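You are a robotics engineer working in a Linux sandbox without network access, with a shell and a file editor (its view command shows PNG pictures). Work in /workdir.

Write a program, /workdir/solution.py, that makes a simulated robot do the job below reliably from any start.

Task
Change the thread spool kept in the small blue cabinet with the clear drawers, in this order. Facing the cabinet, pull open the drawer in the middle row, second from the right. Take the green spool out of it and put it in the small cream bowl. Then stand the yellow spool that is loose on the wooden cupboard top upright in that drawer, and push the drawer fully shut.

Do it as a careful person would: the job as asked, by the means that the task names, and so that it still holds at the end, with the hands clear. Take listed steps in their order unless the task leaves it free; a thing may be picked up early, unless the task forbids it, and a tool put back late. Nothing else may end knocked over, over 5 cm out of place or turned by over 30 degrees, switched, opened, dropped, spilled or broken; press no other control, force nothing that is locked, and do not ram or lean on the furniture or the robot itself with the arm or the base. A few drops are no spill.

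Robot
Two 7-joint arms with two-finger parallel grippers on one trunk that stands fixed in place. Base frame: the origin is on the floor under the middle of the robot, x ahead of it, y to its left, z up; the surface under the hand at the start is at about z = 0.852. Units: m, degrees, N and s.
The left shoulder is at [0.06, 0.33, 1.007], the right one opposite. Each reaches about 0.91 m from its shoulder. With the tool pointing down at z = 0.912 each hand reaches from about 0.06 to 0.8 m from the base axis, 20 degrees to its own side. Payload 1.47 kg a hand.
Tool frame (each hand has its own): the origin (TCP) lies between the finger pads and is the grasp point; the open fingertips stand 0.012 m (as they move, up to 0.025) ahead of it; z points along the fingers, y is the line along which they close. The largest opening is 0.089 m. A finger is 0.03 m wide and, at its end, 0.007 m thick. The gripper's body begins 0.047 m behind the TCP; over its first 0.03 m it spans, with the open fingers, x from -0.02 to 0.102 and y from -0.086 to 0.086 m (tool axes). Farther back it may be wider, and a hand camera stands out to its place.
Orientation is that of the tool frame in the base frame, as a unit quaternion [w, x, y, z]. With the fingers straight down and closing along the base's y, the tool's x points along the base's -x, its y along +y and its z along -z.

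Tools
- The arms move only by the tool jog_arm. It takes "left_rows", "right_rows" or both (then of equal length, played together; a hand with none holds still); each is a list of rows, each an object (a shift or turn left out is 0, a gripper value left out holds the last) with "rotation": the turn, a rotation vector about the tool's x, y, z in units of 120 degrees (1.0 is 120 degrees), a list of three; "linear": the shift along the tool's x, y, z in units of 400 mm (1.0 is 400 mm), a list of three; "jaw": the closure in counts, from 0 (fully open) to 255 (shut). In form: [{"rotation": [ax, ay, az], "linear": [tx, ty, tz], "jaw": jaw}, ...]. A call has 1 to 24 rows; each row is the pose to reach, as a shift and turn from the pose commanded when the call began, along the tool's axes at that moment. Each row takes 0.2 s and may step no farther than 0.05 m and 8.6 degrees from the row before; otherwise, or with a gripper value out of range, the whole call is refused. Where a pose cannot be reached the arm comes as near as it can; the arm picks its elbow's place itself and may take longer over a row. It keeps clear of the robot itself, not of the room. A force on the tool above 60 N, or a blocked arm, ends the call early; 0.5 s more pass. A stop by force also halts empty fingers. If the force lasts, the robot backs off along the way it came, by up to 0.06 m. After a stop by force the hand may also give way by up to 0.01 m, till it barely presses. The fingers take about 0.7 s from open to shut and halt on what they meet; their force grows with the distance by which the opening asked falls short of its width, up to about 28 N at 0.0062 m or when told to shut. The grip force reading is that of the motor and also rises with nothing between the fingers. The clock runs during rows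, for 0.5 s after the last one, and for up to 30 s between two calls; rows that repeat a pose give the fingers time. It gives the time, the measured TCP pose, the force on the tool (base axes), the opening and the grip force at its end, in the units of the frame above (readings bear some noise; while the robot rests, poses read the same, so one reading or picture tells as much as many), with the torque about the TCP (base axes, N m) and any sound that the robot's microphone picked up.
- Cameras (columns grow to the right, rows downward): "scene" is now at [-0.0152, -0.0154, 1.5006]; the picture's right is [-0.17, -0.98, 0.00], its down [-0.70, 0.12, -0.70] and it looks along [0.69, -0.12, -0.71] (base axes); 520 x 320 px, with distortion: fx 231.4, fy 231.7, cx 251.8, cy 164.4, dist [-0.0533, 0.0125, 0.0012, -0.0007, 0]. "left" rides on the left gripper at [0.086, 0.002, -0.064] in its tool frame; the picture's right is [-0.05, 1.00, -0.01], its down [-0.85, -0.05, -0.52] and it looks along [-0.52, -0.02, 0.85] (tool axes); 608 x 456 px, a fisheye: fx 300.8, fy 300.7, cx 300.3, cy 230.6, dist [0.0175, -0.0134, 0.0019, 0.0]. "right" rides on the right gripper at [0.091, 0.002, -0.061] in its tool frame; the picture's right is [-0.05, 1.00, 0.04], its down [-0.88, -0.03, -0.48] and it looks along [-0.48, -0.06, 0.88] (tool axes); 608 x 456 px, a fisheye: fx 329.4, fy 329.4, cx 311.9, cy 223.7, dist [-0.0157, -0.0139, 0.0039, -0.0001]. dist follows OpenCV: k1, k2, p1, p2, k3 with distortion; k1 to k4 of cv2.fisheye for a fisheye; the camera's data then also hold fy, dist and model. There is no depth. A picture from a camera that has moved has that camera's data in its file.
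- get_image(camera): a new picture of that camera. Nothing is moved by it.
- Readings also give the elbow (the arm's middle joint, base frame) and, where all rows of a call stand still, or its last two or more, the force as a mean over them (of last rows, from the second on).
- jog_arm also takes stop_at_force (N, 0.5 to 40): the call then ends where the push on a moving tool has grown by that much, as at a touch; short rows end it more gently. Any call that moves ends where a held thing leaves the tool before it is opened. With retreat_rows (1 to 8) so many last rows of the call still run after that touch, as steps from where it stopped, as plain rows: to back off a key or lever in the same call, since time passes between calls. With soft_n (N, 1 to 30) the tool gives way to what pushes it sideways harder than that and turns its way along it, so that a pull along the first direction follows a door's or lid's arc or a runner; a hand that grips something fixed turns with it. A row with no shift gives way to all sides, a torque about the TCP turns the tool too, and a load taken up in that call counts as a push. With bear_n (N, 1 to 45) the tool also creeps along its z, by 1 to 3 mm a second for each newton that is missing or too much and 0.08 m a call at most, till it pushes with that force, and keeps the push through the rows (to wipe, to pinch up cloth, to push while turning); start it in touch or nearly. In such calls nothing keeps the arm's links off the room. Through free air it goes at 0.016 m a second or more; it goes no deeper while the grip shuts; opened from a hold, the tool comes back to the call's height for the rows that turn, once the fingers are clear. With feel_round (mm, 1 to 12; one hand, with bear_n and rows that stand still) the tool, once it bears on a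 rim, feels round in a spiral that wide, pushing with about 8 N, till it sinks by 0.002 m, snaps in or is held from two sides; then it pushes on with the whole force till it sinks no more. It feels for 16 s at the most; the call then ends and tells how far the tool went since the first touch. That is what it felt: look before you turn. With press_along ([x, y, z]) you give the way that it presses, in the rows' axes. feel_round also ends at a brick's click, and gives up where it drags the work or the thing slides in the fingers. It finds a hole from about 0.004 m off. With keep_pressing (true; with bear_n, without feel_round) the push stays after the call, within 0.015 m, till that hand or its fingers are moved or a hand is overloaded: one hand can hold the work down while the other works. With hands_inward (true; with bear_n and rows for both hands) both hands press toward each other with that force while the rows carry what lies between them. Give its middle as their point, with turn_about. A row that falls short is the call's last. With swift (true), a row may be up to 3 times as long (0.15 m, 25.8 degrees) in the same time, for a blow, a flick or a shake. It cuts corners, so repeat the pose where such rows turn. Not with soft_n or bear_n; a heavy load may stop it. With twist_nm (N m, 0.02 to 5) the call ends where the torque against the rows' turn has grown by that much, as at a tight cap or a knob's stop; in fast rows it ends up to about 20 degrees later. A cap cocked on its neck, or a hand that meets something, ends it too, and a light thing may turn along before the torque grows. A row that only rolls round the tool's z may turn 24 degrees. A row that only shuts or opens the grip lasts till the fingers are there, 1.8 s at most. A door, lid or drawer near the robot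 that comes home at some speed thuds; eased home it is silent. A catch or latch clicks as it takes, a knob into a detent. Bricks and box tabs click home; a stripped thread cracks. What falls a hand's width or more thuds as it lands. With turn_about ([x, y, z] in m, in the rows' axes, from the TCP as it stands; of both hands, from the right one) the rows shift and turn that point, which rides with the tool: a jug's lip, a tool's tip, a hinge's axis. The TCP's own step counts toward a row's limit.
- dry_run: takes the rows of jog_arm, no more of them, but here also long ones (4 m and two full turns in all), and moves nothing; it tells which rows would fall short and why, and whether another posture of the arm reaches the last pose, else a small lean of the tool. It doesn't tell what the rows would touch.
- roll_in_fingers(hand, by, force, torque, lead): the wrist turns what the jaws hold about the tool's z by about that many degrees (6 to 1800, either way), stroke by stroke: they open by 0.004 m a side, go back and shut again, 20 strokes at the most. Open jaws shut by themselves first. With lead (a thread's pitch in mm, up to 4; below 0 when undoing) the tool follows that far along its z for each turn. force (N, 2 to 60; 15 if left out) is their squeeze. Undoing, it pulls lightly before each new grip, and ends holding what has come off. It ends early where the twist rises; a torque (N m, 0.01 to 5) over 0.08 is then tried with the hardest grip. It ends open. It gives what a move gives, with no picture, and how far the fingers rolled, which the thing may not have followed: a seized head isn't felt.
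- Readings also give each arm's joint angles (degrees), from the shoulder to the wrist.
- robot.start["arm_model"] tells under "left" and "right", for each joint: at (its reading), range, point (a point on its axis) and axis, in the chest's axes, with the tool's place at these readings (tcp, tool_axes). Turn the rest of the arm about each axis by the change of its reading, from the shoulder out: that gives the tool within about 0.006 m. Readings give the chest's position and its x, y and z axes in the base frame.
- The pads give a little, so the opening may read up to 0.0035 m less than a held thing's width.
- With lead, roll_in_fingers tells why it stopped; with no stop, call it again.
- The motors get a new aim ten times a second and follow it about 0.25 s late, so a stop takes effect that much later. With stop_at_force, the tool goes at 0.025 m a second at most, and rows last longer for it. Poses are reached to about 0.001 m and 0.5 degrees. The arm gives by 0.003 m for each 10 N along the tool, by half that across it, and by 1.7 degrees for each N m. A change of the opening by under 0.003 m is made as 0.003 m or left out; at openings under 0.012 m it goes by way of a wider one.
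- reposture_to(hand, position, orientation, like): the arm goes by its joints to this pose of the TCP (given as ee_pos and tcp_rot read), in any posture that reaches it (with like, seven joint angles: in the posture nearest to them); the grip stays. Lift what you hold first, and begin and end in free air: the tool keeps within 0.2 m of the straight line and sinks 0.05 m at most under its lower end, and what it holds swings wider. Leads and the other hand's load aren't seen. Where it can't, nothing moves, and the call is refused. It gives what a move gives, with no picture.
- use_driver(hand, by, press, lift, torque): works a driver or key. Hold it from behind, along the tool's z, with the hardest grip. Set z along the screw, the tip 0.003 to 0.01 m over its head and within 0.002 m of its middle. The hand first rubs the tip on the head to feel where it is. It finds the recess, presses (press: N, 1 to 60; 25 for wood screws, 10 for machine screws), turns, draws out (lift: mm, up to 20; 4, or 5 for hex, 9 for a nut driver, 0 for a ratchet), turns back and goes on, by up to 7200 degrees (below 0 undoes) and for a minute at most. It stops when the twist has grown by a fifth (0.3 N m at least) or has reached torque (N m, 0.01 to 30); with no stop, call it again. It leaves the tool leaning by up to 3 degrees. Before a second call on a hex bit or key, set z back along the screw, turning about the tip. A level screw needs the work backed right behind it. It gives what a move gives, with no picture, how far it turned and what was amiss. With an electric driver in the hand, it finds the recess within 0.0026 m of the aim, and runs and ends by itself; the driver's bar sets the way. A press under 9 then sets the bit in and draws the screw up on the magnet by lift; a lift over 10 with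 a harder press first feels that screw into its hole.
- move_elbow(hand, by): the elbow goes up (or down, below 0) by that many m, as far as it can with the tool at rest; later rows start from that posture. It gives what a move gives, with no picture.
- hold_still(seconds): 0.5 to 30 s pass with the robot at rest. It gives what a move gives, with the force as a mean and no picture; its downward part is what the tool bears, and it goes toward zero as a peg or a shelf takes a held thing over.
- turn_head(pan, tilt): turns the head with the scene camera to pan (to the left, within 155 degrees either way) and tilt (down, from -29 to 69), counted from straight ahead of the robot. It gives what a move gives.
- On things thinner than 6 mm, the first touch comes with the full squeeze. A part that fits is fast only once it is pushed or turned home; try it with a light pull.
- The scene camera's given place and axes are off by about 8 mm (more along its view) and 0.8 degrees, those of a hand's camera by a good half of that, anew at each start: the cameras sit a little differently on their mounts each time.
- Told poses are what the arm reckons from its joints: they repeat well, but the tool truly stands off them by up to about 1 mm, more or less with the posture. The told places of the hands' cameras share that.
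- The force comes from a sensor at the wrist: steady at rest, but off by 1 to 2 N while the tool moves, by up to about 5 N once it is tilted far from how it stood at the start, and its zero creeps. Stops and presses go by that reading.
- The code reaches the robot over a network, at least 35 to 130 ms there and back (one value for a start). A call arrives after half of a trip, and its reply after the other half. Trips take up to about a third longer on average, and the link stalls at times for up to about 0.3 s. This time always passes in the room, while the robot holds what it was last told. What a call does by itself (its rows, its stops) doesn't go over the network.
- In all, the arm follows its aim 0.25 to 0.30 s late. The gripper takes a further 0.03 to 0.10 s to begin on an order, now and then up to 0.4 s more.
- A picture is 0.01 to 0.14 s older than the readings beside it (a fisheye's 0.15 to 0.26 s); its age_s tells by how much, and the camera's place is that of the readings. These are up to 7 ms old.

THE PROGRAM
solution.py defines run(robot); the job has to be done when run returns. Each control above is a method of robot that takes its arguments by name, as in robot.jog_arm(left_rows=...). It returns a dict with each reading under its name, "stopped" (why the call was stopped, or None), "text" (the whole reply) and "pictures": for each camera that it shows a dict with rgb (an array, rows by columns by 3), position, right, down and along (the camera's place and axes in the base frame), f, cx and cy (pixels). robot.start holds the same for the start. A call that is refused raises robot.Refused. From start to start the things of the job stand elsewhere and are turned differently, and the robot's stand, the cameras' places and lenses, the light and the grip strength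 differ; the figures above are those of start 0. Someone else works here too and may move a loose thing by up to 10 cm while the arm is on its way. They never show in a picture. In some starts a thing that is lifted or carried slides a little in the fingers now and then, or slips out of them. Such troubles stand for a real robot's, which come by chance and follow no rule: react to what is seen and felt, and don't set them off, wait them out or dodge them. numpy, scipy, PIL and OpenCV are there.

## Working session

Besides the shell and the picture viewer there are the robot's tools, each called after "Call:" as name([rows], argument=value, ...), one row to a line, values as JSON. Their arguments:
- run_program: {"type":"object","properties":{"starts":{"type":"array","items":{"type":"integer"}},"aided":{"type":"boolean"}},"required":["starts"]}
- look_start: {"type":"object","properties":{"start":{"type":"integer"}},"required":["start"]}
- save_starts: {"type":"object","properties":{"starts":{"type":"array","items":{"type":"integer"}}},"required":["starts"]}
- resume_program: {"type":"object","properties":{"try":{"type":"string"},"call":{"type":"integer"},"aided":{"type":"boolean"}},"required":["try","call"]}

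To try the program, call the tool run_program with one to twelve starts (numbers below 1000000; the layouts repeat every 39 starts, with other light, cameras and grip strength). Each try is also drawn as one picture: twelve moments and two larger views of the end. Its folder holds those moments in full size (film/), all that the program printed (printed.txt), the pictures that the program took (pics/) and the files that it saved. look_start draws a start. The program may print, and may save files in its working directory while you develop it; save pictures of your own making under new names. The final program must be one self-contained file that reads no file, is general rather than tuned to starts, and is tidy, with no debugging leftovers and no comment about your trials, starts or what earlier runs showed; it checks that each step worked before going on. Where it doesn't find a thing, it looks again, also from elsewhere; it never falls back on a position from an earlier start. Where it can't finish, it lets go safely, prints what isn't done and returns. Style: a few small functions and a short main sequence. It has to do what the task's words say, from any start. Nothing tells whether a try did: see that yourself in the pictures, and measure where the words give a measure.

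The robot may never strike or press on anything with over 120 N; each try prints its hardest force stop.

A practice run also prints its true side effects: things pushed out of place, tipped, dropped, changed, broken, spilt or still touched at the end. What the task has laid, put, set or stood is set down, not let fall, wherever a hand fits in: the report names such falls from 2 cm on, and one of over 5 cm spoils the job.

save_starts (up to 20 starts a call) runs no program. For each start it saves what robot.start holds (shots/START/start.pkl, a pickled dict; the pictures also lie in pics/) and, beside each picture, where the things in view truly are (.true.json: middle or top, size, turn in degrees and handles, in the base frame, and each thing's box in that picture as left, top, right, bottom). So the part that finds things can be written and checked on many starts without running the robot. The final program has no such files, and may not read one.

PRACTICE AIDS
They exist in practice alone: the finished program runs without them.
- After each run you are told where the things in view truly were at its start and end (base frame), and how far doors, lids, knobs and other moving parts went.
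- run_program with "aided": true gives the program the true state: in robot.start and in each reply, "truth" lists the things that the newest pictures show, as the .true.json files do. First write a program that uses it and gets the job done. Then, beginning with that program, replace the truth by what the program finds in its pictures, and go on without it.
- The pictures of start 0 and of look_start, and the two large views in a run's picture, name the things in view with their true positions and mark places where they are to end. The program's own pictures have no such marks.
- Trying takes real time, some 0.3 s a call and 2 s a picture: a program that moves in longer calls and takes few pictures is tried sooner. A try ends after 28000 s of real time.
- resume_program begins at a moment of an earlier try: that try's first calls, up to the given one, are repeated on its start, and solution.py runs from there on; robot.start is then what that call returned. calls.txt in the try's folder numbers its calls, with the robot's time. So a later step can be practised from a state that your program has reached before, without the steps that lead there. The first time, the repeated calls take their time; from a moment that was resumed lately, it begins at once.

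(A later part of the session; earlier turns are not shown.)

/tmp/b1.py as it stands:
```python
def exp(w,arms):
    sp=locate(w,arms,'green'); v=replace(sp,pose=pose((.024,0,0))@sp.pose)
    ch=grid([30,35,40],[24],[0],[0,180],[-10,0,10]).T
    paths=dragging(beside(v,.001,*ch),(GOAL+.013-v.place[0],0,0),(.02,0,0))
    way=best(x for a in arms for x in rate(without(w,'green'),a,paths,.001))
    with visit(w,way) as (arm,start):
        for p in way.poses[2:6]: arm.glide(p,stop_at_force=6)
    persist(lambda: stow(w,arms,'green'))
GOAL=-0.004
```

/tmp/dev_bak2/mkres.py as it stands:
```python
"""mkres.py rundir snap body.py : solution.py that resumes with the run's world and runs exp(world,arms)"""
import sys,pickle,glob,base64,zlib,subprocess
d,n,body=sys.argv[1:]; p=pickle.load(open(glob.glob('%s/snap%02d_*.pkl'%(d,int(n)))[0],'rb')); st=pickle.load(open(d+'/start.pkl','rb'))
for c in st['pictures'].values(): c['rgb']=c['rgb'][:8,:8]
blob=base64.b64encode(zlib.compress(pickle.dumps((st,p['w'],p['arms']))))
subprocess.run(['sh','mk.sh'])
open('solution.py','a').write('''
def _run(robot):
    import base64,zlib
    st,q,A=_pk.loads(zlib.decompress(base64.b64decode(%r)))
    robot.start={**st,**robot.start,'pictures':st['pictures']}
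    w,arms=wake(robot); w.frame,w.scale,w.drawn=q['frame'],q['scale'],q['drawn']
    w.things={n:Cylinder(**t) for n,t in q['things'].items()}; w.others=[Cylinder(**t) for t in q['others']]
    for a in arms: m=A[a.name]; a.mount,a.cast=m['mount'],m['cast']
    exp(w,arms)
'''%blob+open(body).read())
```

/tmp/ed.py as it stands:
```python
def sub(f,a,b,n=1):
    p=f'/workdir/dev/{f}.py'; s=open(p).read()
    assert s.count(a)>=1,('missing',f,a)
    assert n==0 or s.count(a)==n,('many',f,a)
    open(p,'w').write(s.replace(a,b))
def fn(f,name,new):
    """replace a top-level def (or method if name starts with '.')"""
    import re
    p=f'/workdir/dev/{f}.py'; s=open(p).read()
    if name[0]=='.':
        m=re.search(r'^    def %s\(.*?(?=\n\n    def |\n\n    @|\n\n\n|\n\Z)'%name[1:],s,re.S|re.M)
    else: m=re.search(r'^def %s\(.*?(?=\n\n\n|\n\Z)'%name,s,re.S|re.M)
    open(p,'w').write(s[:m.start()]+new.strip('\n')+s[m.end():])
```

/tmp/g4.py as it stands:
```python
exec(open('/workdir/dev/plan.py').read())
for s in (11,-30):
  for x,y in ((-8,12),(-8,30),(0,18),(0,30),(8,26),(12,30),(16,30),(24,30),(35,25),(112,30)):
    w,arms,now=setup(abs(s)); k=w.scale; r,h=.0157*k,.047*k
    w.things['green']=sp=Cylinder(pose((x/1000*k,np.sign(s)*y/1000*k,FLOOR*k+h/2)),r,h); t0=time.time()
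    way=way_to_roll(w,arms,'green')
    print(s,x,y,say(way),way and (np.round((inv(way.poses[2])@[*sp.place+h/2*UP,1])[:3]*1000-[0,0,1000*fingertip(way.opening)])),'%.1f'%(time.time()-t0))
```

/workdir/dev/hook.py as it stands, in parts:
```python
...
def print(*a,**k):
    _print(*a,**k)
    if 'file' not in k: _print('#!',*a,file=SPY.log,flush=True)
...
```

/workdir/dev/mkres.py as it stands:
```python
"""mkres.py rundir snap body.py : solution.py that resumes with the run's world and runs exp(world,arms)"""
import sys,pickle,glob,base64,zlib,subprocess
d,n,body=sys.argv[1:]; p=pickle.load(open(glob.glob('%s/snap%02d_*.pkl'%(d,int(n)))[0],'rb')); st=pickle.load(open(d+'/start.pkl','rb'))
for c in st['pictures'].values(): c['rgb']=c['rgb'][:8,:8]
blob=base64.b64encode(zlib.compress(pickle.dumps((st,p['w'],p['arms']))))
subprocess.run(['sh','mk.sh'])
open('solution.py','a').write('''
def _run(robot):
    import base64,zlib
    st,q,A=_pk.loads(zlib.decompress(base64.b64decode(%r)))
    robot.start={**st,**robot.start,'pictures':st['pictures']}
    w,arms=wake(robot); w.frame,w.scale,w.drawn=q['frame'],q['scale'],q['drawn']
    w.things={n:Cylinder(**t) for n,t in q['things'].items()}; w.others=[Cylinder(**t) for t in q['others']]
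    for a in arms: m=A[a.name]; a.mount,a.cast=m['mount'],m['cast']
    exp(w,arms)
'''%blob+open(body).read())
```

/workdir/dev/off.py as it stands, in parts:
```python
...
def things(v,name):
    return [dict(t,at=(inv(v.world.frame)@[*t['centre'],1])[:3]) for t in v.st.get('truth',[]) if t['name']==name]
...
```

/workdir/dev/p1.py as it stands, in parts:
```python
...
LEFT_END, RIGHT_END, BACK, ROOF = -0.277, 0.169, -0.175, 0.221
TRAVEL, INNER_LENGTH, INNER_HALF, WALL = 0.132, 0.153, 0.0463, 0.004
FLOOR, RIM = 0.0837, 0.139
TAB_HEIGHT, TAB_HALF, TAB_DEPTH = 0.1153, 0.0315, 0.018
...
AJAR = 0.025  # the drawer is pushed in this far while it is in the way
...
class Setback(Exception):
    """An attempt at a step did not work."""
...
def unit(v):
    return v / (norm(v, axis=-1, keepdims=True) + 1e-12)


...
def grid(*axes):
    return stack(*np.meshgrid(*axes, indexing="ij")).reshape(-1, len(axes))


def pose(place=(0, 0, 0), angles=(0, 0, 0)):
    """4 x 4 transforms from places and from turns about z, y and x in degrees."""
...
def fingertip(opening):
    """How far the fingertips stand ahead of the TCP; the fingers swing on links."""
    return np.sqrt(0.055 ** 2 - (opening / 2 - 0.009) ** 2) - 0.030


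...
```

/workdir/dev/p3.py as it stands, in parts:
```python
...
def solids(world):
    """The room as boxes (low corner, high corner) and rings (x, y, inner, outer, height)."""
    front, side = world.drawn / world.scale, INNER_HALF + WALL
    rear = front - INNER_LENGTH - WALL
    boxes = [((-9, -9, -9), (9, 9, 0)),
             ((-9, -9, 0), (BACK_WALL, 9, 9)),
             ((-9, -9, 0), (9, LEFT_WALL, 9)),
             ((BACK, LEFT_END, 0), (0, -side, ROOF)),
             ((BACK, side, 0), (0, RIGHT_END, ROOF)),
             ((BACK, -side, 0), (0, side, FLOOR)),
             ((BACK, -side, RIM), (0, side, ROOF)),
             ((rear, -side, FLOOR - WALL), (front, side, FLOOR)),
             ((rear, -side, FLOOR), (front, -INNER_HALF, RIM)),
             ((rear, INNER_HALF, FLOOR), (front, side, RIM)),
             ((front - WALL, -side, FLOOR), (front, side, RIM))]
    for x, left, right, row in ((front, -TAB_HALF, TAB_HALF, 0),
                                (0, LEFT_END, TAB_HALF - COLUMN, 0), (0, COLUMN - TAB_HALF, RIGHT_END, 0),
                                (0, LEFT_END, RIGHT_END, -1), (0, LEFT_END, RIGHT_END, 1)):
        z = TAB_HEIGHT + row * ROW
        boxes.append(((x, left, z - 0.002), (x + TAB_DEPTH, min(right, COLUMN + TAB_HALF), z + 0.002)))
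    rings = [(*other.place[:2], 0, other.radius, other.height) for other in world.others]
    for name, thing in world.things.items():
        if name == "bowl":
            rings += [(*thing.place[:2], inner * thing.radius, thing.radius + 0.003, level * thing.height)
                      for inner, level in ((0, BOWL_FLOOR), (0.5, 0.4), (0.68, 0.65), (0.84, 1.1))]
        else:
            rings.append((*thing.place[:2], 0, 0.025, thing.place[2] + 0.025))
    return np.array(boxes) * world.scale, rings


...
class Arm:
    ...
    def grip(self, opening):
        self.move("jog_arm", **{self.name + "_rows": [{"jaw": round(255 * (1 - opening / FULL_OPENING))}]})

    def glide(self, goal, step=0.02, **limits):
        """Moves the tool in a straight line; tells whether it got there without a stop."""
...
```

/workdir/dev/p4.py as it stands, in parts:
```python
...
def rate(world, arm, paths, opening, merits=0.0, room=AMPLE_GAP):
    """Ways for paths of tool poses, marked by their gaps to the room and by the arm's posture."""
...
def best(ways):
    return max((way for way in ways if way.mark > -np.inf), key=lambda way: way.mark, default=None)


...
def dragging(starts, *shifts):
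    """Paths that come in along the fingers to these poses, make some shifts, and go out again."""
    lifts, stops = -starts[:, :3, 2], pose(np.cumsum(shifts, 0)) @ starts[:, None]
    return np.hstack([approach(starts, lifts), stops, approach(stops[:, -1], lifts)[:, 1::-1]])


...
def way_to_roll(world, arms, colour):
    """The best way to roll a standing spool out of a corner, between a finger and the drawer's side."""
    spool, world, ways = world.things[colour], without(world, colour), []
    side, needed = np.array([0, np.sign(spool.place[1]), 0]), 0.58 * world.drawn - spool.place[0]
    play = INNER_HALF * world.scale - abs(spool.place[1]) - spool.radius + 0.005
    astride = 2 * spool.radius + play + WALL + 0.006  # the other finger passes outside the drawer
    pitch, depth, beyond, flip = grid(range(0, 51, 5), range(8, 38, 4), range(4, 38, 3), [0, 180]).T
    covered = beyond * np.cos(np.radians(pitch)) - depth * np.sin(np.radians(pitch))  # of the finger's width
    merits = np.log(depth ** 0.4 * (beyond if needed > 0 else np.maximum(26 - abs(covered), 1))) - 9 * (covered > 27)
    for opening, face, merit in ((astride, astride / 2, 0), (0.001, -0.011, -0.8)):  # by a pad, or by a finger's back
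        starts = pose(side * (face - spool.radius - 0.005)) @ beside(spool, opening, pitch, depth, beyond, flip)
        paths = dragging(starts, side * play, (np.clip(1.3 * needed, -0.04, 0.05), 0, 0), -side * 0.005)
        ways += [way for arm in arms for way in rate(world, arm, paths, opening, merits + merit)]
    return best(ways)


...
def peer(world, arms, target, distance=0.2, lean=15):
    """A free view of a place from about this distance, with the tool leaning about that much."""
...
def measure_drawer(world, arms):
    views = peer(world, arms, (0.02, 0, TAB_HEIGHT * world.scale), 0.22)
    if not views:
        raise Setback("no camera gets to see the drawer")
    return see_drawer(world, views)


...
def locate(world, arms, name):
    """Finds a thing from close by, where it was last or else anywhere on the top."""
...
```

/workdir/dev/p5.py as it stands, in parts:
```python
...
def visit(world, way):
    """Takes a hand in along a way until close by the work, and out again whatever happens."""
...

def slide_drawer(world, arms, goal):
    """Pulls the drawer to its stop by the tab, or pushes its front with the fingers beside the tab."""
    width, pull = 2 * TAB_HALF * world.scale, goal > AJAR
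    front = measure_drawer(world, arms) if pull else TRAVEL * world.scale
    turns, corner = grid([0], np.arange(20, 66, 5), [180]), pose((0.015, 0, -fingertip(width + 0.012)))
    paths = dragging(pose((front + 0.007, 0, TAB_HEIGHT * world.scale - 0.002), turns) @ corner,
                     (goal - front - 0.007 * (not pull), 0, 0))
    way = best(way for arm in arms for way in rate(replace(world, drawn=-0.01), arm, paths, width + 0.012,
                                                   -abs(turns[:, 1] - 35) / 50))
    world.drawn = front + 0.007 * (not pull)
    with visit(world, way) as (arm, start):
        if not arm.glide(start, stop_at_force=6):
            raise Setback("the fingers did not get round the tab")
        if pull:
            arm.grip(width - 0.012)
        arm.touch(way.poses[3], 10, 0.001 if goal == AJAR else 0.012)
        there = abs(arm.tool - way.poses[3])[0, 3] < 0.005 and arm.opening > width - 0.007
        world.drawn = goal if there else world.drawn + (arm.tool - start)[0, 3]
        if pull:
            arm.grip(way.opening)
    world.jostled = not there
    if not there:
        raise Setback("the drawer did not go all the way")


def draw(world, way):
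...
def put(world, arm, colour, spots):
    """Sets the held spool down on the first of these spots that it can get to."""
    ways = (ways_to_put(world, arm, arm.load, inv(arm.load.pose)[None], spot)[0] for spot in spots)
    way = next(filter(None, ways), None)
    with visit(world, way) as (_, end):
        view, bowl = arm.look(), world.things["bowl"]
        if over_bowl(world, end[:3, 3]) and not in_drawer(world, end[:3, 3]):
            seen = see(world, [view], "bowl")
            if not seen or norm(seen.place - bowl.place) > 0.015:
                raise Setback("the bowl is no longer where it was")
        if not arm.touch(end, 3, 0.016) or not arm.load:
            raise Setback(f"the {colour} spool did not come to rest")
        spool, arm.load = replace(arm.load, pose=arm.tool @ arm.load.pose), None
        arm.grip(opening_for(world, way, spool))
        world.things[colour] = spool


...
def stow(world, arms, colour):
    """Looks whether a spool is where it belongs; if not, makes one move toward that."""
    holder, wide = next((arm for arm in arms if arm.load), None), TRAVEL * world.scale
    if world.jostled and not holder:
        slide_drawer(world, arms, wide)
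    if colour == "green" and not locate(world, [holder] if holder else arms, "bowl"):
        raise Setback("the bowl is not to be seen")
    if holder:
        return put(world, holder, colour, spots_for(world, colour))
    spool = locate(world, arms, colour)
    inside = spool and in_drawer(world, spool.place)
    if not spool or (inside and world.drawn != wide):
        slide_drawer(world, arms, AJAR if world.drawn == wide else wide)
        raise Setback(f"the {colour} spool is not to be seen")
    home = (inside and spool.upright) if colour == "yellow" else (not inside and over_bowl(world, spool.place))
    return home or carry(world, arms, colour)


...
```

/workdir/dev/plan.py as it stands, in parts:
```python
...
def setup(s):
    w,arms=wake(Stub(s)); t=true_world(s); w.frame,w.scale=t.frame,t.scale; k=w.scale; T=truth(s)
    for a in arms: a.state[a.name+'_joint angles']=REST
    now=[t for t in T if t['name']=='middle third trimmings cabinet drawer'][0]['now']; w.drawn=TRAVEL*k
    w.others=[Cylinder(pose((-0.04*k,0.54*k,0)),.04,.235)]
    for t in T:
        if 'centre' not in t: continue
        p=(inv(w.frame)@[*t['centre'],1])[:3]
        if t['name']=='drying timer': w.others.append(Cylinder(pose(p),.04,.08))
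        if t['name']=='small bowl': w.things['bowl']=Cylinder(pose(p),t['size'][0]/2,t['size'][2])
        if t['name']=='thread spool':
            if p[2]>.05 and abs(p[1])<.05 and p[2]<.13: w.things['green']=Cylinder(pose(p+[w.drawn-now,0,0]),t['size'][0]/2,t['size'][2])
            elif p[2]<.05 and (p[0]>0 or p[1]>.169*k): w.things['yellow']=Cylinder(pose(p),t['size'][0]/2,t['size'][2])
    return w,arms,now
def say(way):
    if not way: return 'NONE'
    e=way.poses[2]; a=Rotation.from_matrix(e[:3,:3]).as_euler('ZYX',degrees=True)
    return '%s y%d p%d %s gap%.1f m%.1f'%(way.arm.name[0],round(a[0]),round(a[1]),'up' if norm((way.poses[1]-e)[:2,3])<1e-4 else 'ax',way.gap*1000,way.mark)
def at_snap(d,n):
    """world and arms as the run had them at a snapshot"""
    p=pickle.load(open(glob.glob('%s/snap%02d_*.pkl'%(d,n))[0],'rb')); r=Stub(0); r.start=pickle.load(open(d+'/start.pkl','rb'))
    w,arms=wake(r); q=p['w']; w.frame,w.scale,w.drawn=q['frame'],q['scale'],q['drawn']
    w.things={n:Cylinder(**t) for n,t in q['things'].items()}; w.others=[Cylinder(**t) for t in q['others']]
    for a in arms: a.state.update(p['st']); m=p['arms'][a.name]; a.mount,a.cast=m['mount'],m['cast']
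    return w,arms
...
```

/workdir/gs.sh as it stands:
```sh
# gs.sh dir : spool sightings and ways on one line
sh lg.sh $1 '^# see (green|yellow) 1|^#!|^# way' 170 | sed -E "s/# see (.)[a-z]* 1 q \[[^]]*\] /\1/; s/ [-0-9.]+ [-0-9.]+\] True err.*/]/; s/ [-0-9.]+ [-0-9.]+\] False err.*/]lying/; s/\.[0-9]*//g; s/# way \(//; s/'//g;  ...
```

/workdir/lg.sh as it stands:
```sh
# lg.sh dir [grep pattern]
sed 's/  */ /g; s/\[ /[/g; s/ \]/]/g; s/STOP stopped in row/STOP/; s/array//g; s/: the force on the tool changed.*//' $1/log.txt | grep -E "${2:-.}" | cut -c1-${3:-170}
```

Call:
resume_program(try="runs/025_start71", call=53, aided=true)

```text
start 71: the program crashed; ended at 89 s after 9 calls; force stops 0; side effects: none; picture: runs/029_start71/film.png
truly, at the start (base frame, m): middle third trimmings cabinet drawer middle [0.669, 0.143, 0.956], slid to 0.0265 (shut 0.0, open 0.133); thread spool middle [0.698, 0.111, 0.963], turned 127.0 degrees; small bowl middle [0.455, 0.331, 0.88], turned 106.0 degrees; thread spool middle [0.41, 0.178, 0.879], turned -179.0 degrees; middle third trimmings cabinet drawer inside top [0.671, 0.143, 0.941], turned -89.0 degrees; dial middle [0.517, -0.147, 0.908], turned to 0.0 degrees (shut 0.0, open 355.0); button middle [0.668, 0.022, 1.014], turned -68.0 degrees; drying timer middle [0.517, -0.147, 0.875], turned -89.0 degrees; top right trimmings cabinet drawer middle [0.698, 0.035, 1.028], slid to 0.0 (shut 0.0, open 0.133); button middle [0.674, 0.114, 1.014], turned -129.0 degrees; button middle [0.699, 0.065, 1.014], turned -46.0 degrees; top third trimmings cabinet drawer middle [0.696, 0.143, 1.028], slid to 0.0 (shut 0.0, open 0.133); middle right trimmings cabinet drawer middle [0.698, 0.035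, 0.956], slid to 0.0 (shut 0.0, open 0.133); button middle [0.682, 0.165, 1.014], turned -18.0 degrees; button middle [0.694, 0.04, 0.943], turned -129.0 degrees; button middle [0.732, 0.023, 1.014], turned -9.0 degrees
truly, at the end (base frame, m): middle third trimmings cabinet drawer middle [0.563, 0.14, 0.956], slid to 0.1325 (shut 0.0, open 0.133); thread spool middle [0.592, 0.109, 0.963], turned 127.0 degrees; small bowl middle [0.455, 0.331, 0.88], turned 106.0 degrees; thread spool middle [0.41, 0.178, 0.879], turned -179.0 degrees; middle third trimmings cabinet drawer inside top [0.565, 0.14, 0.941], turned -89.0 degrees; water bottle cap middle [0.672, -0.398, 1.069], turned -89.0 degrees; button middle [0.668, 0.022, 1.014], turned -68.0 degrees; top right trimmings cabinet drawer middle [0.698, 0.035, 1.028], slid to 0.0 (shut 0.0, open 0.133); dial middle [0.517, -0.147, 0.908], turned to 0.0 degrees (shut 0.0, open 355.0); middle right trimmings cabinet drawer middle [0.698, 0.035, 0.956], slid to 0.0 (shut 0.0, open 0.133); water bottle middle [0.672, -0.398, 0.966], turned -89.0 degrees; drying timer middle [0.517, -0.147, 0.875], turned -89.0 degrees; button middle [0.674, 0.114, 1.014], turned -129.0 degrees; top third trimmings cabinet drawer middle [0.696, 0.143, 1.028], slid to 0.0 (shut 0.0, open 0.133); button middle [0.639, 0.371, 1.014], turned -89.0 degrees; button middle [0.682, 0.165, 1.014], turned -18.0 degrees
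truly, parts that move: middle third trimmings cabinet drawer slides from 0 (shut) to 133 (open) mm: 26.5 at the start, 26.1 to 132.5 on the way, 132.5 at the end; dial turns from 0 (shut) to 355 (open) degrees: 0 at the start, 0 to 0 on the way, 0 at the end; top right trimmings cabinet drawer slides from 0 (shut) to 133 (open) mm: 0 at the start, 0 to 0 on the way, 0 at the end; top third trimmings cabinet drawer slides from 0 (shut) to 133 (open) mm: 0 at the start, 0 to 0 on the way, 0 at the end; middle right trimmings cabinet drawer slides from 0 (shut) to 133 (open) mm: 0 at the start, 0 to 0 on the way, 0 at the end; spotlight switch rocker turns from -7 (shut) to 7 (open) degrees: 7 at the start, 7 to 7 on the way, 7 at the end; top left trimmings cabinet drawer slides from 0 (shut) to 133 (open) mm: 0 at the start, 0 to 0 on the way, 0 at the end; top second trimmings cabinet drawer slides from 0 (shut) to 133 (open) mm: 0 at the start, 0 to 0 on the way, 0 at the end
cpu 2 calls 9
Traceback (most recent call last):
  File "solution.py", line 1188, in run
    try: _run(SPY)
         ~~~~^^^^^
  File "solution.py", line 1198, in _run
    exp(w,arms)
    ~~~^^^^^^^^
  File "solution.py", line 1204, in exp
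    with visit(w,way) as (arm,start):
         ~~~~~^^^^^^^
  File "solution.py", line 931, in visit
    raise Setback("no arm has room to get there")
<run_path>.Setback: no arm has room to get there
```

```bash
cd /workdir && sh gs.sh runs/029_start71; sh lg.sh runs/029_start71 | awk '/# way/{n++} n>=2&&n<=3' | grep -E "jog|way" | cut -c1-110 | sed 's/q\[[^]]*\]//'
```

```text
g[23 31 105]|g[23 31 105]|# way None|cpu 2 calls 9|
```

```bash
cd /workdir && sed -i 's/ch=grid(.*/ch=grid(range(25,56,5),[12,15,18,21,24],[0],[0,180],range(-30,31,10)).T/; s/a,paths,.001))/a,paths,.001,ch[1]\/10-abs(ch[4])\/20))/; s/,(.02,0,0))$/,(.02,0,0.01))/' /tmp/b1.py; python3 - <<'EOF'
exec(open('/workdir/dev/plan.py').read())
w,arms=at_snap('runs/025_start71',14)
s=open('/tmp/b1.py').read().replace("locate(w,arms,'green')","w.things['green']").replace("    with visit","    print(say(way)); return\n    with visit")
exec(s); exp(w,arms)
EOF
python3 dev/mkres.py runs/025_start71 13 /tmp/b1.py
```

```text
r y-10 p25 ax gap3.1 m-4.6
```

Call:
resume_program(try="runs/025_start71", call=53, aided=true)

```text
start 71: the program ran to its end; ended at 547 s after 272 calls; force stops 0; side effects: none; picture: runs/030_start71/film.png
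truly, at the start (base frame, m): middle third trimmings cabinet drawer middle [0.669, 0.143, 0.956], slid to 0.0265 (shut 0.0, open 0.133); thread spool middle [0.698, 0.111, 0.963], turned 127.0 degrees; small bowl middle [0.455, 0.331, 0.88], turned 106.0 degrees; thread spool middle [0.41, 0.178, 0.879], turned -179.0 degrees; middle third trimmings cabinet drawer inside top [0.671, 0.143, 0.941], turned -89.0 degrees; dial middle [0.517, -0.147, 0.908], turned to 0.0 degrees (shut 0.0, open 355.0); button middle [0.668, 0.022, 1.014], turned -68.0 degrees; drying timer middle [0.517, -0.147, 0.875], turned -89.0 degrees; top right trimmings cabinet drawer middle [0.698, 0.035, 1.028], slid to 0.0 (shut 0.0, open 0.133); button middle [0.674, 0.114, 1.014], turned -129.0 degrees; button middle [0.699, 0.065, 1.014], turned -46.0 degrees; top third trimmings cabinet drawer middle [0.696, 0.143, 1.028], slid to 0.0 (shut 0.0, open 0.133); middle right trimmings cabinet drawer middle [0.698, 0.035, 0.956], slid to 0.0 (shut 0.0, open 0.133); button middle [0.682, 0.165, 1.014], turned -18.0 degrees; button middle [0.694, 0.04, 0.943], turned -129.0 degrees; button middle [0.732, 0.023, 1.014], turned -9.0 degrees
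truly, at the end (base frame, m): middle third trimmings cabinet drawer middle [0.585, 0.141, 0.956], slid to 0.1103 (shut 0.0, open 0.133); thread spool middle [0.639, 0.109, 0.963], turned 133.0 degrees; small bowl middle [0.455, 0.331, 0.88], turned 106.0 degrees; thread spool middle [0.41, 0.178, 0.879], turned -179.0 degrees; middle third trimmings cabinet drawer inside top [0.587, 0.141, 0.941], turned -89.0 degrees; button middle [0.674, 0.114, 1.014], turned -129.0 degrees; button middle [0.658, 0.251, 1.014], turned -53.0 degrees; button middle [0.682, 0.165, 1.014], turned -18.0 degrees; button middle [0.668, 0.022, 1.014], turned -68.0 degrees; top third trimmings cabinet drawer middle [0.696, 0.143, 1.028], slid to 0.0 (shut 0.0, open 0.133); button middle [0.675, 0.275, 1.014], turned -21.0 degrees; button middle [0.699, 0.065, 1.014], turned -46.0 degrees; thread spool middle [0.666, 0.149, 0.891], turned -89.0 degrees; top second trimmings cabinet drawer middle [0.693, 0.252, 1.028], slid to 0.0 (shut 0.0, open 0.133); top right trimmings cabinet drawer middle [0.698, 0.035, 1.028], slid to 0.0 (shut 0.0, open 0.133); button middle [0.656, 0.048, 0.871], turned -44.0 degrees
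truly, parts that move: middle third trimmings cabinet drawer slides from 0 (shut) to 133 (open) mm: 26.5 at the start, 26.5 to 132.5 on the way, 110.3 at the end; dial turns from 0 (shut) to 355 (open) degrees: 0 at the start, 0 to 0 on the way, 0 at the end; top right trimmings cabinet drawer slides from 0 (shut) to 133 (open) mm: 0 at the start, 0 to 0 on the way, 0 at the end; top third trimmings cabinet drawer slides from 0 (shut) to 133 (open) mm: 0 at the start, 0 to 0 on the way, 0 at the end; middle right trimmings cabinet drawer slides from 0 (shut) to 133 (open) mm: 0 at the start, 0 to 0 on the way, 0 at the end; top second trimmings cabinet drawer slides from 0 (shut) to 133 (open) mm: 0 at the start, 0 to 0 on the way, 0 at the end; top left trimmings cabinet drawer slides from 0 (shut) to 133 (open) mm: 0 at the start, 0 to 0 on the way, 0 at the end; middle second trimmings cabinet drawer slides from 0 (shut) to 133 (open) mm: 0 at the start, 0 to 0 on the way, 0 at the end
Trying again: the spool was not felt
Trying again: the spool was not felt
Trying again: the drawer did not go all the way
Trying again: the drawer did not go all the way
Trying again: the drawer did not go all the way
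Trying again: the drawer did not go all the way
Trying again: the drawer did not go all the way
Trying again: the drawer did not go all the way
Trying again: the drawer did not go all the way
Trying again: the drawer did not go all the way
Trying again: the drawer did not go all the way
Trying again: the drawer did not go all the way
Trying again: the drawer did not go all the way
Trying again: the drawer did not go all the way
cpu 18 calls 272
```

```bash
cd /workdir && sh gs.sh runs/030_start71; sh lg.sh runs/030_start71 | awk '/# way/{n++} n>=2&&n<=3' | grep -E "jog|way" | cut -c1-110 | sed 's/q\[[^]]*\]//'
```

```text
g[24 31 105]|g[24 31 105]|L -10, 25 gap 4|g[3 32 105]|L 0, 30 gap 6|TA: the spool was not felt|L 0, 35 gap 12|g[-4 31 105]|L 0, 35 gap 4|TA: the spool was not felt|L 0, 35 gap 12|TA: the drawer did not go all the way|L 0, 35 gap 12|TA: the drawer did not go all the way|L 0, 35 gap 12|TA: the drawer did not go all the way|L 0, 35 gap 12|TA: the drawer did not go all the way|L 0, 35 gap 12|TA: the drawer did not go all the way|L 0, 35 gap 12|TA: the drawer did not go all the way|L 0, 35 gap 12|TA: the drawer did not go all the way|L 0, 35 gap 12|TA: the drawer did not go all the way|L 0, 35 gap 12|TA: the drawer did not go all the way|L 0, 35 gap 12|TA: the drawer did not go all the way|L 0, 35 gap 12|TA: the drawer did not go all the way|L 0, 35 gap 12|TA: the drawer did not go all the way|cpu 18 calls 272|
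# way ('left', ([0, 30]), 'gap 6.0 mark -2.3')
28 126.0 jog l j252 [288.2 -195.2 401.6] [20 19] F [0.3 -0.2 0.3] op 0.0  
32 133.8 jog l 10 [45.1 3.2 172.9] [0 30] F [0.5 -0.7 0.6] op 0.0  
33 136.8 jog l 4 [15.8 3. 121.] [0 30] F [0.9 -1. 0.9] op 0.0  
34 139.6 jog l 2 [15.5 13.4 120.4] [0 30] F [0.5 -1. 0.4] op 0.0  
35 141.4 jog l [45.4 3.2 172.8] [0 30] F [0.3 -0.6 0.5] op 0.0  
36 143.1 jog l [75.6 2.6 213.2] [0 30] F [0.1 -0.9 0.3] op 0.0  
# way ('left', ([0, 35]), 'gap 12.0 mark -4.6')
42 151.0 jog l j41 [287.8 -194.9 401.9] [20 19] F [0.3 -0.5 0.2] op 74.8  
46 159.2 jog l 10 [194.4 0.2 167.8] [0 35] F [0.3 -0.7 0.5] op 74.8  
47 162.2 jog l 6 [160.5 0.5 117.5] [0 35] F [0.5 -0.8 0.7] op 74.8  
48 163.5 jog l j109 [160.6 -0.1 118.2] [0 35] F [0.9 -0.5 1.9] op 62.4  
49 164.8 jog l 13 [161.5 -0.5 117.4] [0 35] F [1.1 3.5 0.7] op 62.4  STOP 1 (left 
50 166.7 jog l j41 [161.5 -0.5 117.1] [0 35] F [0.5 -1. 0.6] op 74.8  
51 168.6 jog l [194.1 -0.3 168.] [0 35] F [0.5 -0.6 -0.1] op 74.8  
52 170.2 jog l [225.6 0.3 206.9] [0 35] F [0.3 -0.8 0.5] op 74.8  
```

```bash
cd /workdir && sh lg.sh runs/030_start71 | grep "# drawer" | tr '\n' ' '; echo; sh lg.sh runs/030_start71 | awk '/# way/{n++} n>=4&&n<=6' | grep -E "jog|way" | cut -c1-110 | sed 's/q\[[^]]*\]//'; sh lg.sh runs/030_start71 "see green" 170
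```

```text
# drawer 131.0 [127.7] # drawer 131.0 [120.0] # drawer 125.0 [112.69999999999999] # drawer 123.0 [111.8] # drawer 123.0 [111.10000000000001] # drawer 123.0 [111.10000000000001] # drawer 123.0 [110.60000000000001] # drawer 123.0 [110.60000000000001] # drawer 123.0 [110.5] # drawer 123.0 [110.5] # drawer 123.0 [110.5] # drawer 123.0 [110.5] # drawer 123.0 [110.5] 
# way ('left', ([0, 35]), 'gap 4.7 mark -2.8')
60 185.0 jog l j252 [288. -195.3 401.8] [20 19] F [0.3 -0.5 0.2] op 0.0  
64 192.8 jog l 10 [46.1 1.2 168.5] [0 35] F [0.5 -0.9 0.4] op 0.0  
65 195.8 jog l 4 [12.3 0.1 119.2] [0 35] F [0.4 -0.8 1.1] op 0.0  
66 198.6 jog l 2 [11.2 10.8 118.8] [0 35] F [0.6 -0.9 0.3] op 0.0  
67 200.4 jog l [46.4 1. 168.4] [0 35] F [0.5 -0.9 0.4] op 0.0  
68 202.1 jog l [76.1 0.8 207.8] [0 35] F [0.3 -0.9 0.3] op 0.0  
# way ('left', ([0, 35]), 'gap 12.0 mark -4.6')
74 210.6 jog l j41 [288.1 -195. 401.8] [20 19] F [0.4 -0.1 0.3] op 74.8  
78 218.7 jog l 10 [194.5 -1. 168.1] [0 35] F [0.7 -0.9 0.5] op 74.8  
79 221.8 jog l 6 [160.7 0.2 118.2] [0 35] F [0.7 -0.9 0.5] op 74.8  
80 223.0 jog l j109 [159.8 0.3 118.2] [0 35] F [0.6 -0.9 0.3] op 50.8  
81 224.1 jog l 13 [149.1 3.8 117.2] [0 35] F [1. -1.1 -1.2] op 50.8  
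82 228.1 jog l 10 [172.3 -4. 118.9] [0 35] F [0.7 -0.8 0.6] op 50.8  
83 229.3 jog l j41 [172.4 -3.9 118.9] [0 35] F [0.5 -0.7 0.6] op 74.8  
84 231.0 jog l [207.1 -0.2 167.3] [0 35] F [0.8 -0.9 0.1] op 74.8  
85 232.6 jog l [237.3 0. 207.5] [0 35] F [-0. -0.8 0.] op 74.8  
#! Trying again: the drawer did not go all the way
# way ('left', ([0, 35]), 'gap 12.0 mark -4.6')
91 239.8 jog l j41 [287.8 -195.3 401.9] [20 19] F [0.2 -0.3 0.1] op 74.8  
95 247.1 jog l 10 [188.4 0.3 168.] [0 35] F [0.9 -0.8 0.6] op 74.8  
96 250.1 jog l 6 [153.7 -0.6 117.7] [0 35] F [0.6 -0.8 0.3] op 74.8  
97 251.3 jog l j109 [154.2 0.5 117.7] [0 35] F [0.6 -0.9 0.8] op 50.8  
98 252.2 jog l 13 [148.9 0.3 117.9] [0 35] F [0.9 -1.1 0.4] op 50.8  
99 256.0 jog l 10 [173.1 -0.9 118.9] [0 35] F [0.3 -0.7 0.3] op 50.8  
100 257.0 jog l j41 [173.1 -1.2 118.8] [0 35] F [0.4 -0.6 0.5] op 74.8  
101 258.7 jog l [207.5 0.3 167.3] [0 35] F [0.4 -0.7 0.1] op 74.8  
102 260.3 jog l [236.8 0.4 207.2] [0 35] F [0.5 -1.2 -0.2] op 74.8  
#! Trying again: the drawer did not go all the way
# see green 1 q [44 41 41 31 40 26 26 26] [24. 31. 105.8 13.9 44.9] True err [-0.1 -0.2 1.7 -0.1 0.9] 0
# see green 1 q [74 73 61 73 71 49 49 49] [24. 31.4 105. 14. 43.2] True err [-0.1 0.2 0.9 0. -0.8] 0
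# see green 1 q [17 18 15 15 56 50 50 42] [3.2 32.3 105.3 13.4 43.9] True err [2.2 -0.3 1.2 -0.6 -0.1] 0
# see green 1 q [17 20 22 22 42 42 42 33] [-4.3 31.8 105.6 14.9 44.5] True err [-0.4 -0.9 1.5 0.9 0.5] 0
```

```bash
cd /workdir && cat > /tmp/e9.py <<'EOF'
exec(open('/tmp/ed.py').read())
sub('p3','''             ((front - WALL, -side, FLOOR), (front, side, RIM))]''','''             ((BACK, -side, FLOOR), (rear, side, RIM)),
             ((front - WALL, -side, FLOOR), (front, side, RIM))]''')
sub('p4','''    for opening, face, merit in ((astride, astride / 2, 0), (0.001, -0.011, -0.8)):  # by a pad, or by a finger's back
''','''    for opening, face, taper in ((astride, astride / 2, 0), (0.001, -0.011, 0.005)):  # by a pad, or a finger's back
''')
sub('p4','dragging(starts, side * play,','dragging(starts, side * (play + taper),')
sub('p4','merits + merit)]','merits - 160 * taper)]')
fn('p3','.touch','''
    def touch(self, goal, slack, force):
        """Moves to a pose and on by a slack, slowly near it; tells whether it met something just there."""
        close = (goal - self.tool)[:3, 3] @ slack < slack @ slack
        return ((close or self.glide(pose(-slack) @ goal, stop_at_force=force + 3))
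                and not self.glide(pose(slack) @ goal, 0.0015, stop_at_force=force))
''')
sub('p5','arm.touch(end, 3, 0.016)','arm.touch(end, 0.016 * unit((end - arm.tool)[:3, 3]), 3)')
fn('p5','slide_drawer','''
def slide_drawer(world, arms, goal):
    """Pulls the drawer to its stop by the tab, or pushes its front with the fingers beside the tab."""
    width, pull = 2 * TAB_HALF * world.scale, goal > AJAR
    front = 0.95 * measure_drawer(world, arms) if pull else TRAVEL * world.scale
    turns, corner = grid([0], np.arange(20, 66, 5), [180]), pose((0.015, 0, -fingertip(width + 0.012)))
    stroke = np.array([goal - front - 0.007 * (not pull), 0, 0])
    paths = dragging(pose((front + 0.007, 0, TAB_HEIGHT * world.scale - 0.002), turns) @ corner, stroke)
    way = best(way for arm in arms for way in rate(replace(world, drawn=-0.01), arm, paths, width + 0.012,
                                                   -abs(turns[:, 1] - 35) / 50))
    world.drawn = front + 0.007 * (not pull)
    with visit(world, way) as (arm, start):
        if not arm.glide(start, stop_at_force=6) and norm(arm.tool - start) > 0.03:
            raise Setback("the fingers did not get round the tab")
        if pull:
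            arm.grip(width - 0.012)
        arm.touch(way.poses[3], (0.001 if goal == AJAR else 0.012) * unit(stroke), 10)
        there = abs(arm.tool - way.poses[3])[0, 3] < 0.008 and arm.opening > width - 0.007
        world.drawn = goal if there else world.drawn + (arm.tool - start)[0, 3]
        if pull:
            arm.grip(way.opening)
    world.jostled = not there
    if not there:
        raise Setback("the drawer did not go all the way")
'''.replace(" and norm(arm.tool - start) > 0.03",""))
sub('p4','peer(world, arms, (0.02, 0, TAB_HEIGHT * world.scale), 0.22)','peer(world, arms, (max(0.02, world.drawn), 0, TAB_HEIGHT * world.scale), 0.22)')
EOF
python3 /tmp/e9.py; grep -h "# drawer" runs/01[6-8]*/log.txt runs/02[458]*/log.txt | awk '{gsub(/[][]/,""); printf "%d:%+d ",$4,$3-$4}'; echo; sh lg.sh runs/025_start74 | awk '/# way/{n++} n==1' | grep -E "jog|way" | cut -c1-110 | sed 's/q\[[^]]*\]//'
```

```text
0:+0 0:+0 0:+0 0:+0 0:+0 0:+0 25:-3 0:+0 0:+0 0:+0 0:+0 0:+0 0:+0 0:+0 25:-2 0:+0 0:+0 0:+0 0:+0 25:-3 0:+0 0:+0 0:+0 26:-3 0:+0 0:+0 0:+0 0:+0 0:+0 0:+0 0:+0 0:+0 23:-1 0:+0 0:+0 0:+0 25:-2 0:+0 0:+0 0:+0 0:+0 0:+0 0:+0 0:+0 25:-2 0:+0 0:+0 0:+0 0:+0 0:+0 0:+0 0:+0 0:+0 0:+0 0:+0 25:-2 0:+0 26:-2 0:+0 0:+0 0:+0 0:+0 0:+0 0:+0 0:+0 0:+0 0:+0 0:+0 0:+0 0:+0 0:+0 0:+0 
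# way ('left', ([0, 35]), 'gap 6.7 mark -5.1')
39 55.2 jog l j45 [51.9 2.2 253.] [0 15] F [0.5 2. -0.1] op 72.8  
41 59.4 jog l 10 [62.7 -0.4 165.3] [0 35] F [0.3 3.2 0.2] op 72.8  
42 62.4 jog l 6 [29.9 -0.4 116.] [0 35] F [0. 2.9 0.1] op 72.8  
43 63.7 jog l j114 [30. -0.6 115.8] [0 35] F [0.1 3.6 0.1] op 60.8  
44 68.9 jog l 13 [144.9 0.2 115.8] [0 35] F [-0.4 -0.4 -0.1] op 60.8  
45 72.3 jog l 10 [159.7 -0.1 115.9] [0 35] F [-4. 3.4 0.1] op 60.8  STOP 14 (left h
46 73.3 jog l j45 [159.6 1.1 117.3] [0 35] F [0.1 3.1 -0.3] op 73.6  
47 74.9 jog l [193.2 -0.5 164.] [0 35] F [-0. 3.2 -0.1] op 73.6  
48 76.5 jog l [221.7 0.2 205.4] [0 35] F [-0.1 2.9 -0.1] op 73.6  
```

```bash
cd /workdir && python3 - <<'EOF'
exec(open('/tmp/ed.py').read())
sub('p5','0.95 * measure_drawer','measure_drawer')
sub('p5','[0, 3] < 0.008 and','[0, 3] < 0.005 and')
sub('p5','''    if world.jostled and not holder:
''','''    if world.jostled and not holder:
        slide_drawer(world, arms, AJAR)  # from there its tab is found for sure
''')
EOF
python3 /tmp/g4.py | head -7; python3 dev/mkres.py runs/025_start71 13 /tmp/b1.py
```

```text
11 -8 12 NONE None 1.1
11 -8 30 l y-180 p-35 ax gap3.7 m-3.8 [ 21.  30. -20.] 1.1
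11 0 18 r y-180 p-35 ax gap4.7 m-3.2 [ 16.  30. -19.] 1.2
11 0 30 l y-180 p-35 ax gap4.0 m-3.1 [ 16.  30. -24.] 1.2
11 8 26 r y-180 p-35 ax gap7.2 m-2.6 [ 14.  30. -21.] 1.3
11 12 30 r y0 p25 ax gap7.0 m-2.3 [-10. -30. -20.] 1.4
11 16 30 r y0 p25 ax gap9.4 m-2.0 [-10. -30. -20.] 1.4
```

Call:
resume_program(try="runs/025_start71", call=53, aided=true)

```text
start 71: the program ran to its end; ended at 424 s after 191 calls; force stops 0; side effects: none; picture: runs/031_start71/film.png
truly, at the start (base frame, m): middle third trimmings cabinet drawer middle [0.669, 0.143, 0.956], slid to 0.0265 (shut 0.0, open 0.133); thread spool middle [0.698, 0.111, 0.963], turned 127.0 degrees; small bowl middle [0.455, 0.331, 0.88], turned 106.0 degrees; thread spool middle [0.41, 0.178, 0.879], turned -179.0 degrees; middle third trimmings cabinet drawer inside top [0.671, 0.143, 0.941], turned -89.0 degrees; dial middle [0.517, -0.147, 0.908], turned to 0.0 degrees (shut 0.0, open 355.0); button middle [0.668, 0.022, 1.014], turned -68.0 degrees; drying timer middle [0.517, -0.147, 0.875], turned -89.0 degrees; top right trimmings cabinet drawer middle [0.698, 0.035, 1.028], slid to 0.0 (shut 0.0, open 0.133); button middle [0.674, 0.114, 1.014], turned -129.0 degrees; button middle [0.699, 0.065, 1.014], turned -46.0 degrees; top third trimmings cabinet drawer middle [0.696, 0.143, 1.028], slid to 0.0 (shut 0.0, open 0.133); middle right trimmings cabinet drawer middle [0.698, 0.035, 0.956], slid to 0.0 (shut 0.0, open 0.133); button middle [0.682, 0.165, 1.014], turned -18.0 degrees; button middle [0.694, 0.04, 0.943], turned -129.0 degrees; button middle [0.732, 0.023, 1.014], turned -9.0 degrees
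truly, at the end (base frame, m): middle third trimmings cabinet drawer middle [0.567, 0.14, 0.956], slid to 0.1292 (shut 0.0, open 0.133); thread spool middle [0.628, 0.109, 0.963], turned 158.0 degrees; small bowl middle [0.455, 0.331, 0.88], turned 106.0 degrees; thread spool middle [0.41, 0.178, 0.879], turned -179.0 degrees; middle third trimmings cabinet drawer inside top [0.568, 0.14, 0.941], turned -89.0 degrees; water bottle cap middle [0.672, -0.398, 1.069], turned -89.0 degrees; button middle [0.668, 0.022, 1.014], turned -68.0 degrees; top right trimmings cabinet drawer middle [0.698, 0.035, 1.028], slid to 0.0 (shut 0.0, open 0.133); dial middle [0.517, -0.147, 0.908], turned to 0.0 degrees (shut 0.0, open 355.0); middle right trimmings cabinet drawer middle [0.698, 0.035, 0.956], slid to 0.0 (shut 0.0, open 0.133); water bottle middle [0.672, -0.398, 0.966], turned -89.0 degrees; drying timer middle [0.517, -0.147, 0.875], turned -89.0 degrees; button middle [0.674, 0.114, 1.014], turned -129.0 degrees; top third trimmings cabinet drawer middle [0.696, 0.143, 1.028], slid to 0.0 (shut 0.0, open 0.133); bottom right trimmings cabinet drawer middle [0.698, 0.035, 0.885], slid to 0.0 (shut 0.0, open 0.133); button middle [0.639, 0.371, 1.014], turned -89.0 degrees
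truly, parts that move: middle third trimmings cabinet drawer slides from 0 (shut) to 133 (open) mm: 26.5 at the start, 25.5 to 132.6 on the way, 129.2 at the end; dial turns from 0 (shut) to 355 (open) degrees: 0 at the start, 0 to 0 on the way, 0 at the end; top right trimmings cabinet drawer slides from 0 (shut) to 133 (open) mm: 0 at the start, 0 to 0 on the way, 0 at the end; top third trimmings cabinet drawer slides from 0 (shut) to 133 (open) mm: 0 at the start, 0 to 0 on the way, 0 at the end; middle right trimmings cabinet drawer slides from 0 (shut) to 133 (open) mm: 0 at the start, 0 to 0 on the way, 0 at the end; top second trimmings cabinet drawer slides from 0 (shut) to 133 (open) mm: 0 at the start, 0 to 0 on the way, 0 at the end; top left trimmings cabinet drawer slides from 0 (shut) to 133 (open) mm: 0 at the start, 0 to 0 on the way, 0 at the end; middle second trimmings cabinet drawer slides from 0 (shut) to 133 (open) mm: 0 at the start, 0 to 0 on the way, 0 at the end
Trying again: the spool was not felt
Trying again: no arm has room to get there
Trying again: no arm has room to get there
Trying again: no arm has room to get there
Trying again: no arm has room to get there
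Trying again: no arm has room to get there
Trying again: no arm has room to get there
Trying again: no arm has room to get there
Trying again: no arm has room to get there
Trying again: no arm has room to get there
cpu 42 calls 191
```

```bash
cd /workdir && sh gs.sh runs/031_start71; sh lg.sh runs/031_start71 | awk '/# way/{n++} n==2' | grep -E "jog|way" | cut -c1-110 | sed 's/q\[[^]]*\]//'
```

```text
g[23 31 105]|g[24 31 104]|L -10, 25 gap 4|g[2 31 105]|L 0, 30 gap 6|g[-5 32 105]|L 0, 35 gap 3|TA: the spool was not felt|L 0, 35 gap 7|L 0, 35 gap 12|g[-1 33 105]|L 0, 30 gap 5|g[-7 31 106]|L 0, 40 gap 2|g[-2 32 105]|L 0, 30 gap 5|g[6 37 97]lying|# way None|TA: no arm has room to get there|g[6 35 98]lying|# way None|TA: no arm has room to get there|g[6 36 98]lying|# way None|TA: no arm has room to get there|g[6 36 98]lying|# way None|TA: no arm has room to get there|g[6 36 97]lying|# way None|TA: no arm has room to get there|g[6 35 98]lying|# way None|TA: no arm has room to get there|g[6 36 98]lying|# way None|TA: no arm has room to get there|g[6 36 98]lying|# way None|TA: no arm has room to get there|g[6 36 98]lying|# way None|TA: no arm has room to get there|cpu 42 calls 191|
# way ('left', ([0, 30]), 'gap 6.5 mark -2.5')
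27 126.3 jog l j252 [288.3 -195.5 401.4] [20 19] F [0.4 -0.1 0.5] op 0.0  
31 133.8 jog l 10 [48.1 2.1 176.2] [0 30] F [0.4 -0.7 0.3] op 0.0  
32 136.8 jog l 4 [17.9 2.4 124.6] [0 30] F [0.5 -0.8 0.4] op 0.0  
33 140.1 jog l 2 [18.1 13.9 124.2] [0 30] F [0.5 -1.6 0.4] op 0.0  STOP 13 (left hand
34 144.1 jog l 12 [68.1 13.8 124.4] [0 30] F [0.5 -0.8 0.6] op 0.0  
35 145.3 jog l [67.7 8.2 124.3] [0 30] F [0.5 -0.7 0.2] op 0.0  
36 147.9 jog l [98. 9. 176.1] [-1 30] F [0.6 -1. -0.1] op 0.0  
37 149.6 jog l [47.9 2.6 176.4] [0 30] F [0.8 -0.7 0.2] op 0.0  
38 151.2 jog l [78.3 1.6 215.7] [0 30] F [0.4 -0.9 0.] op 0.0  
```

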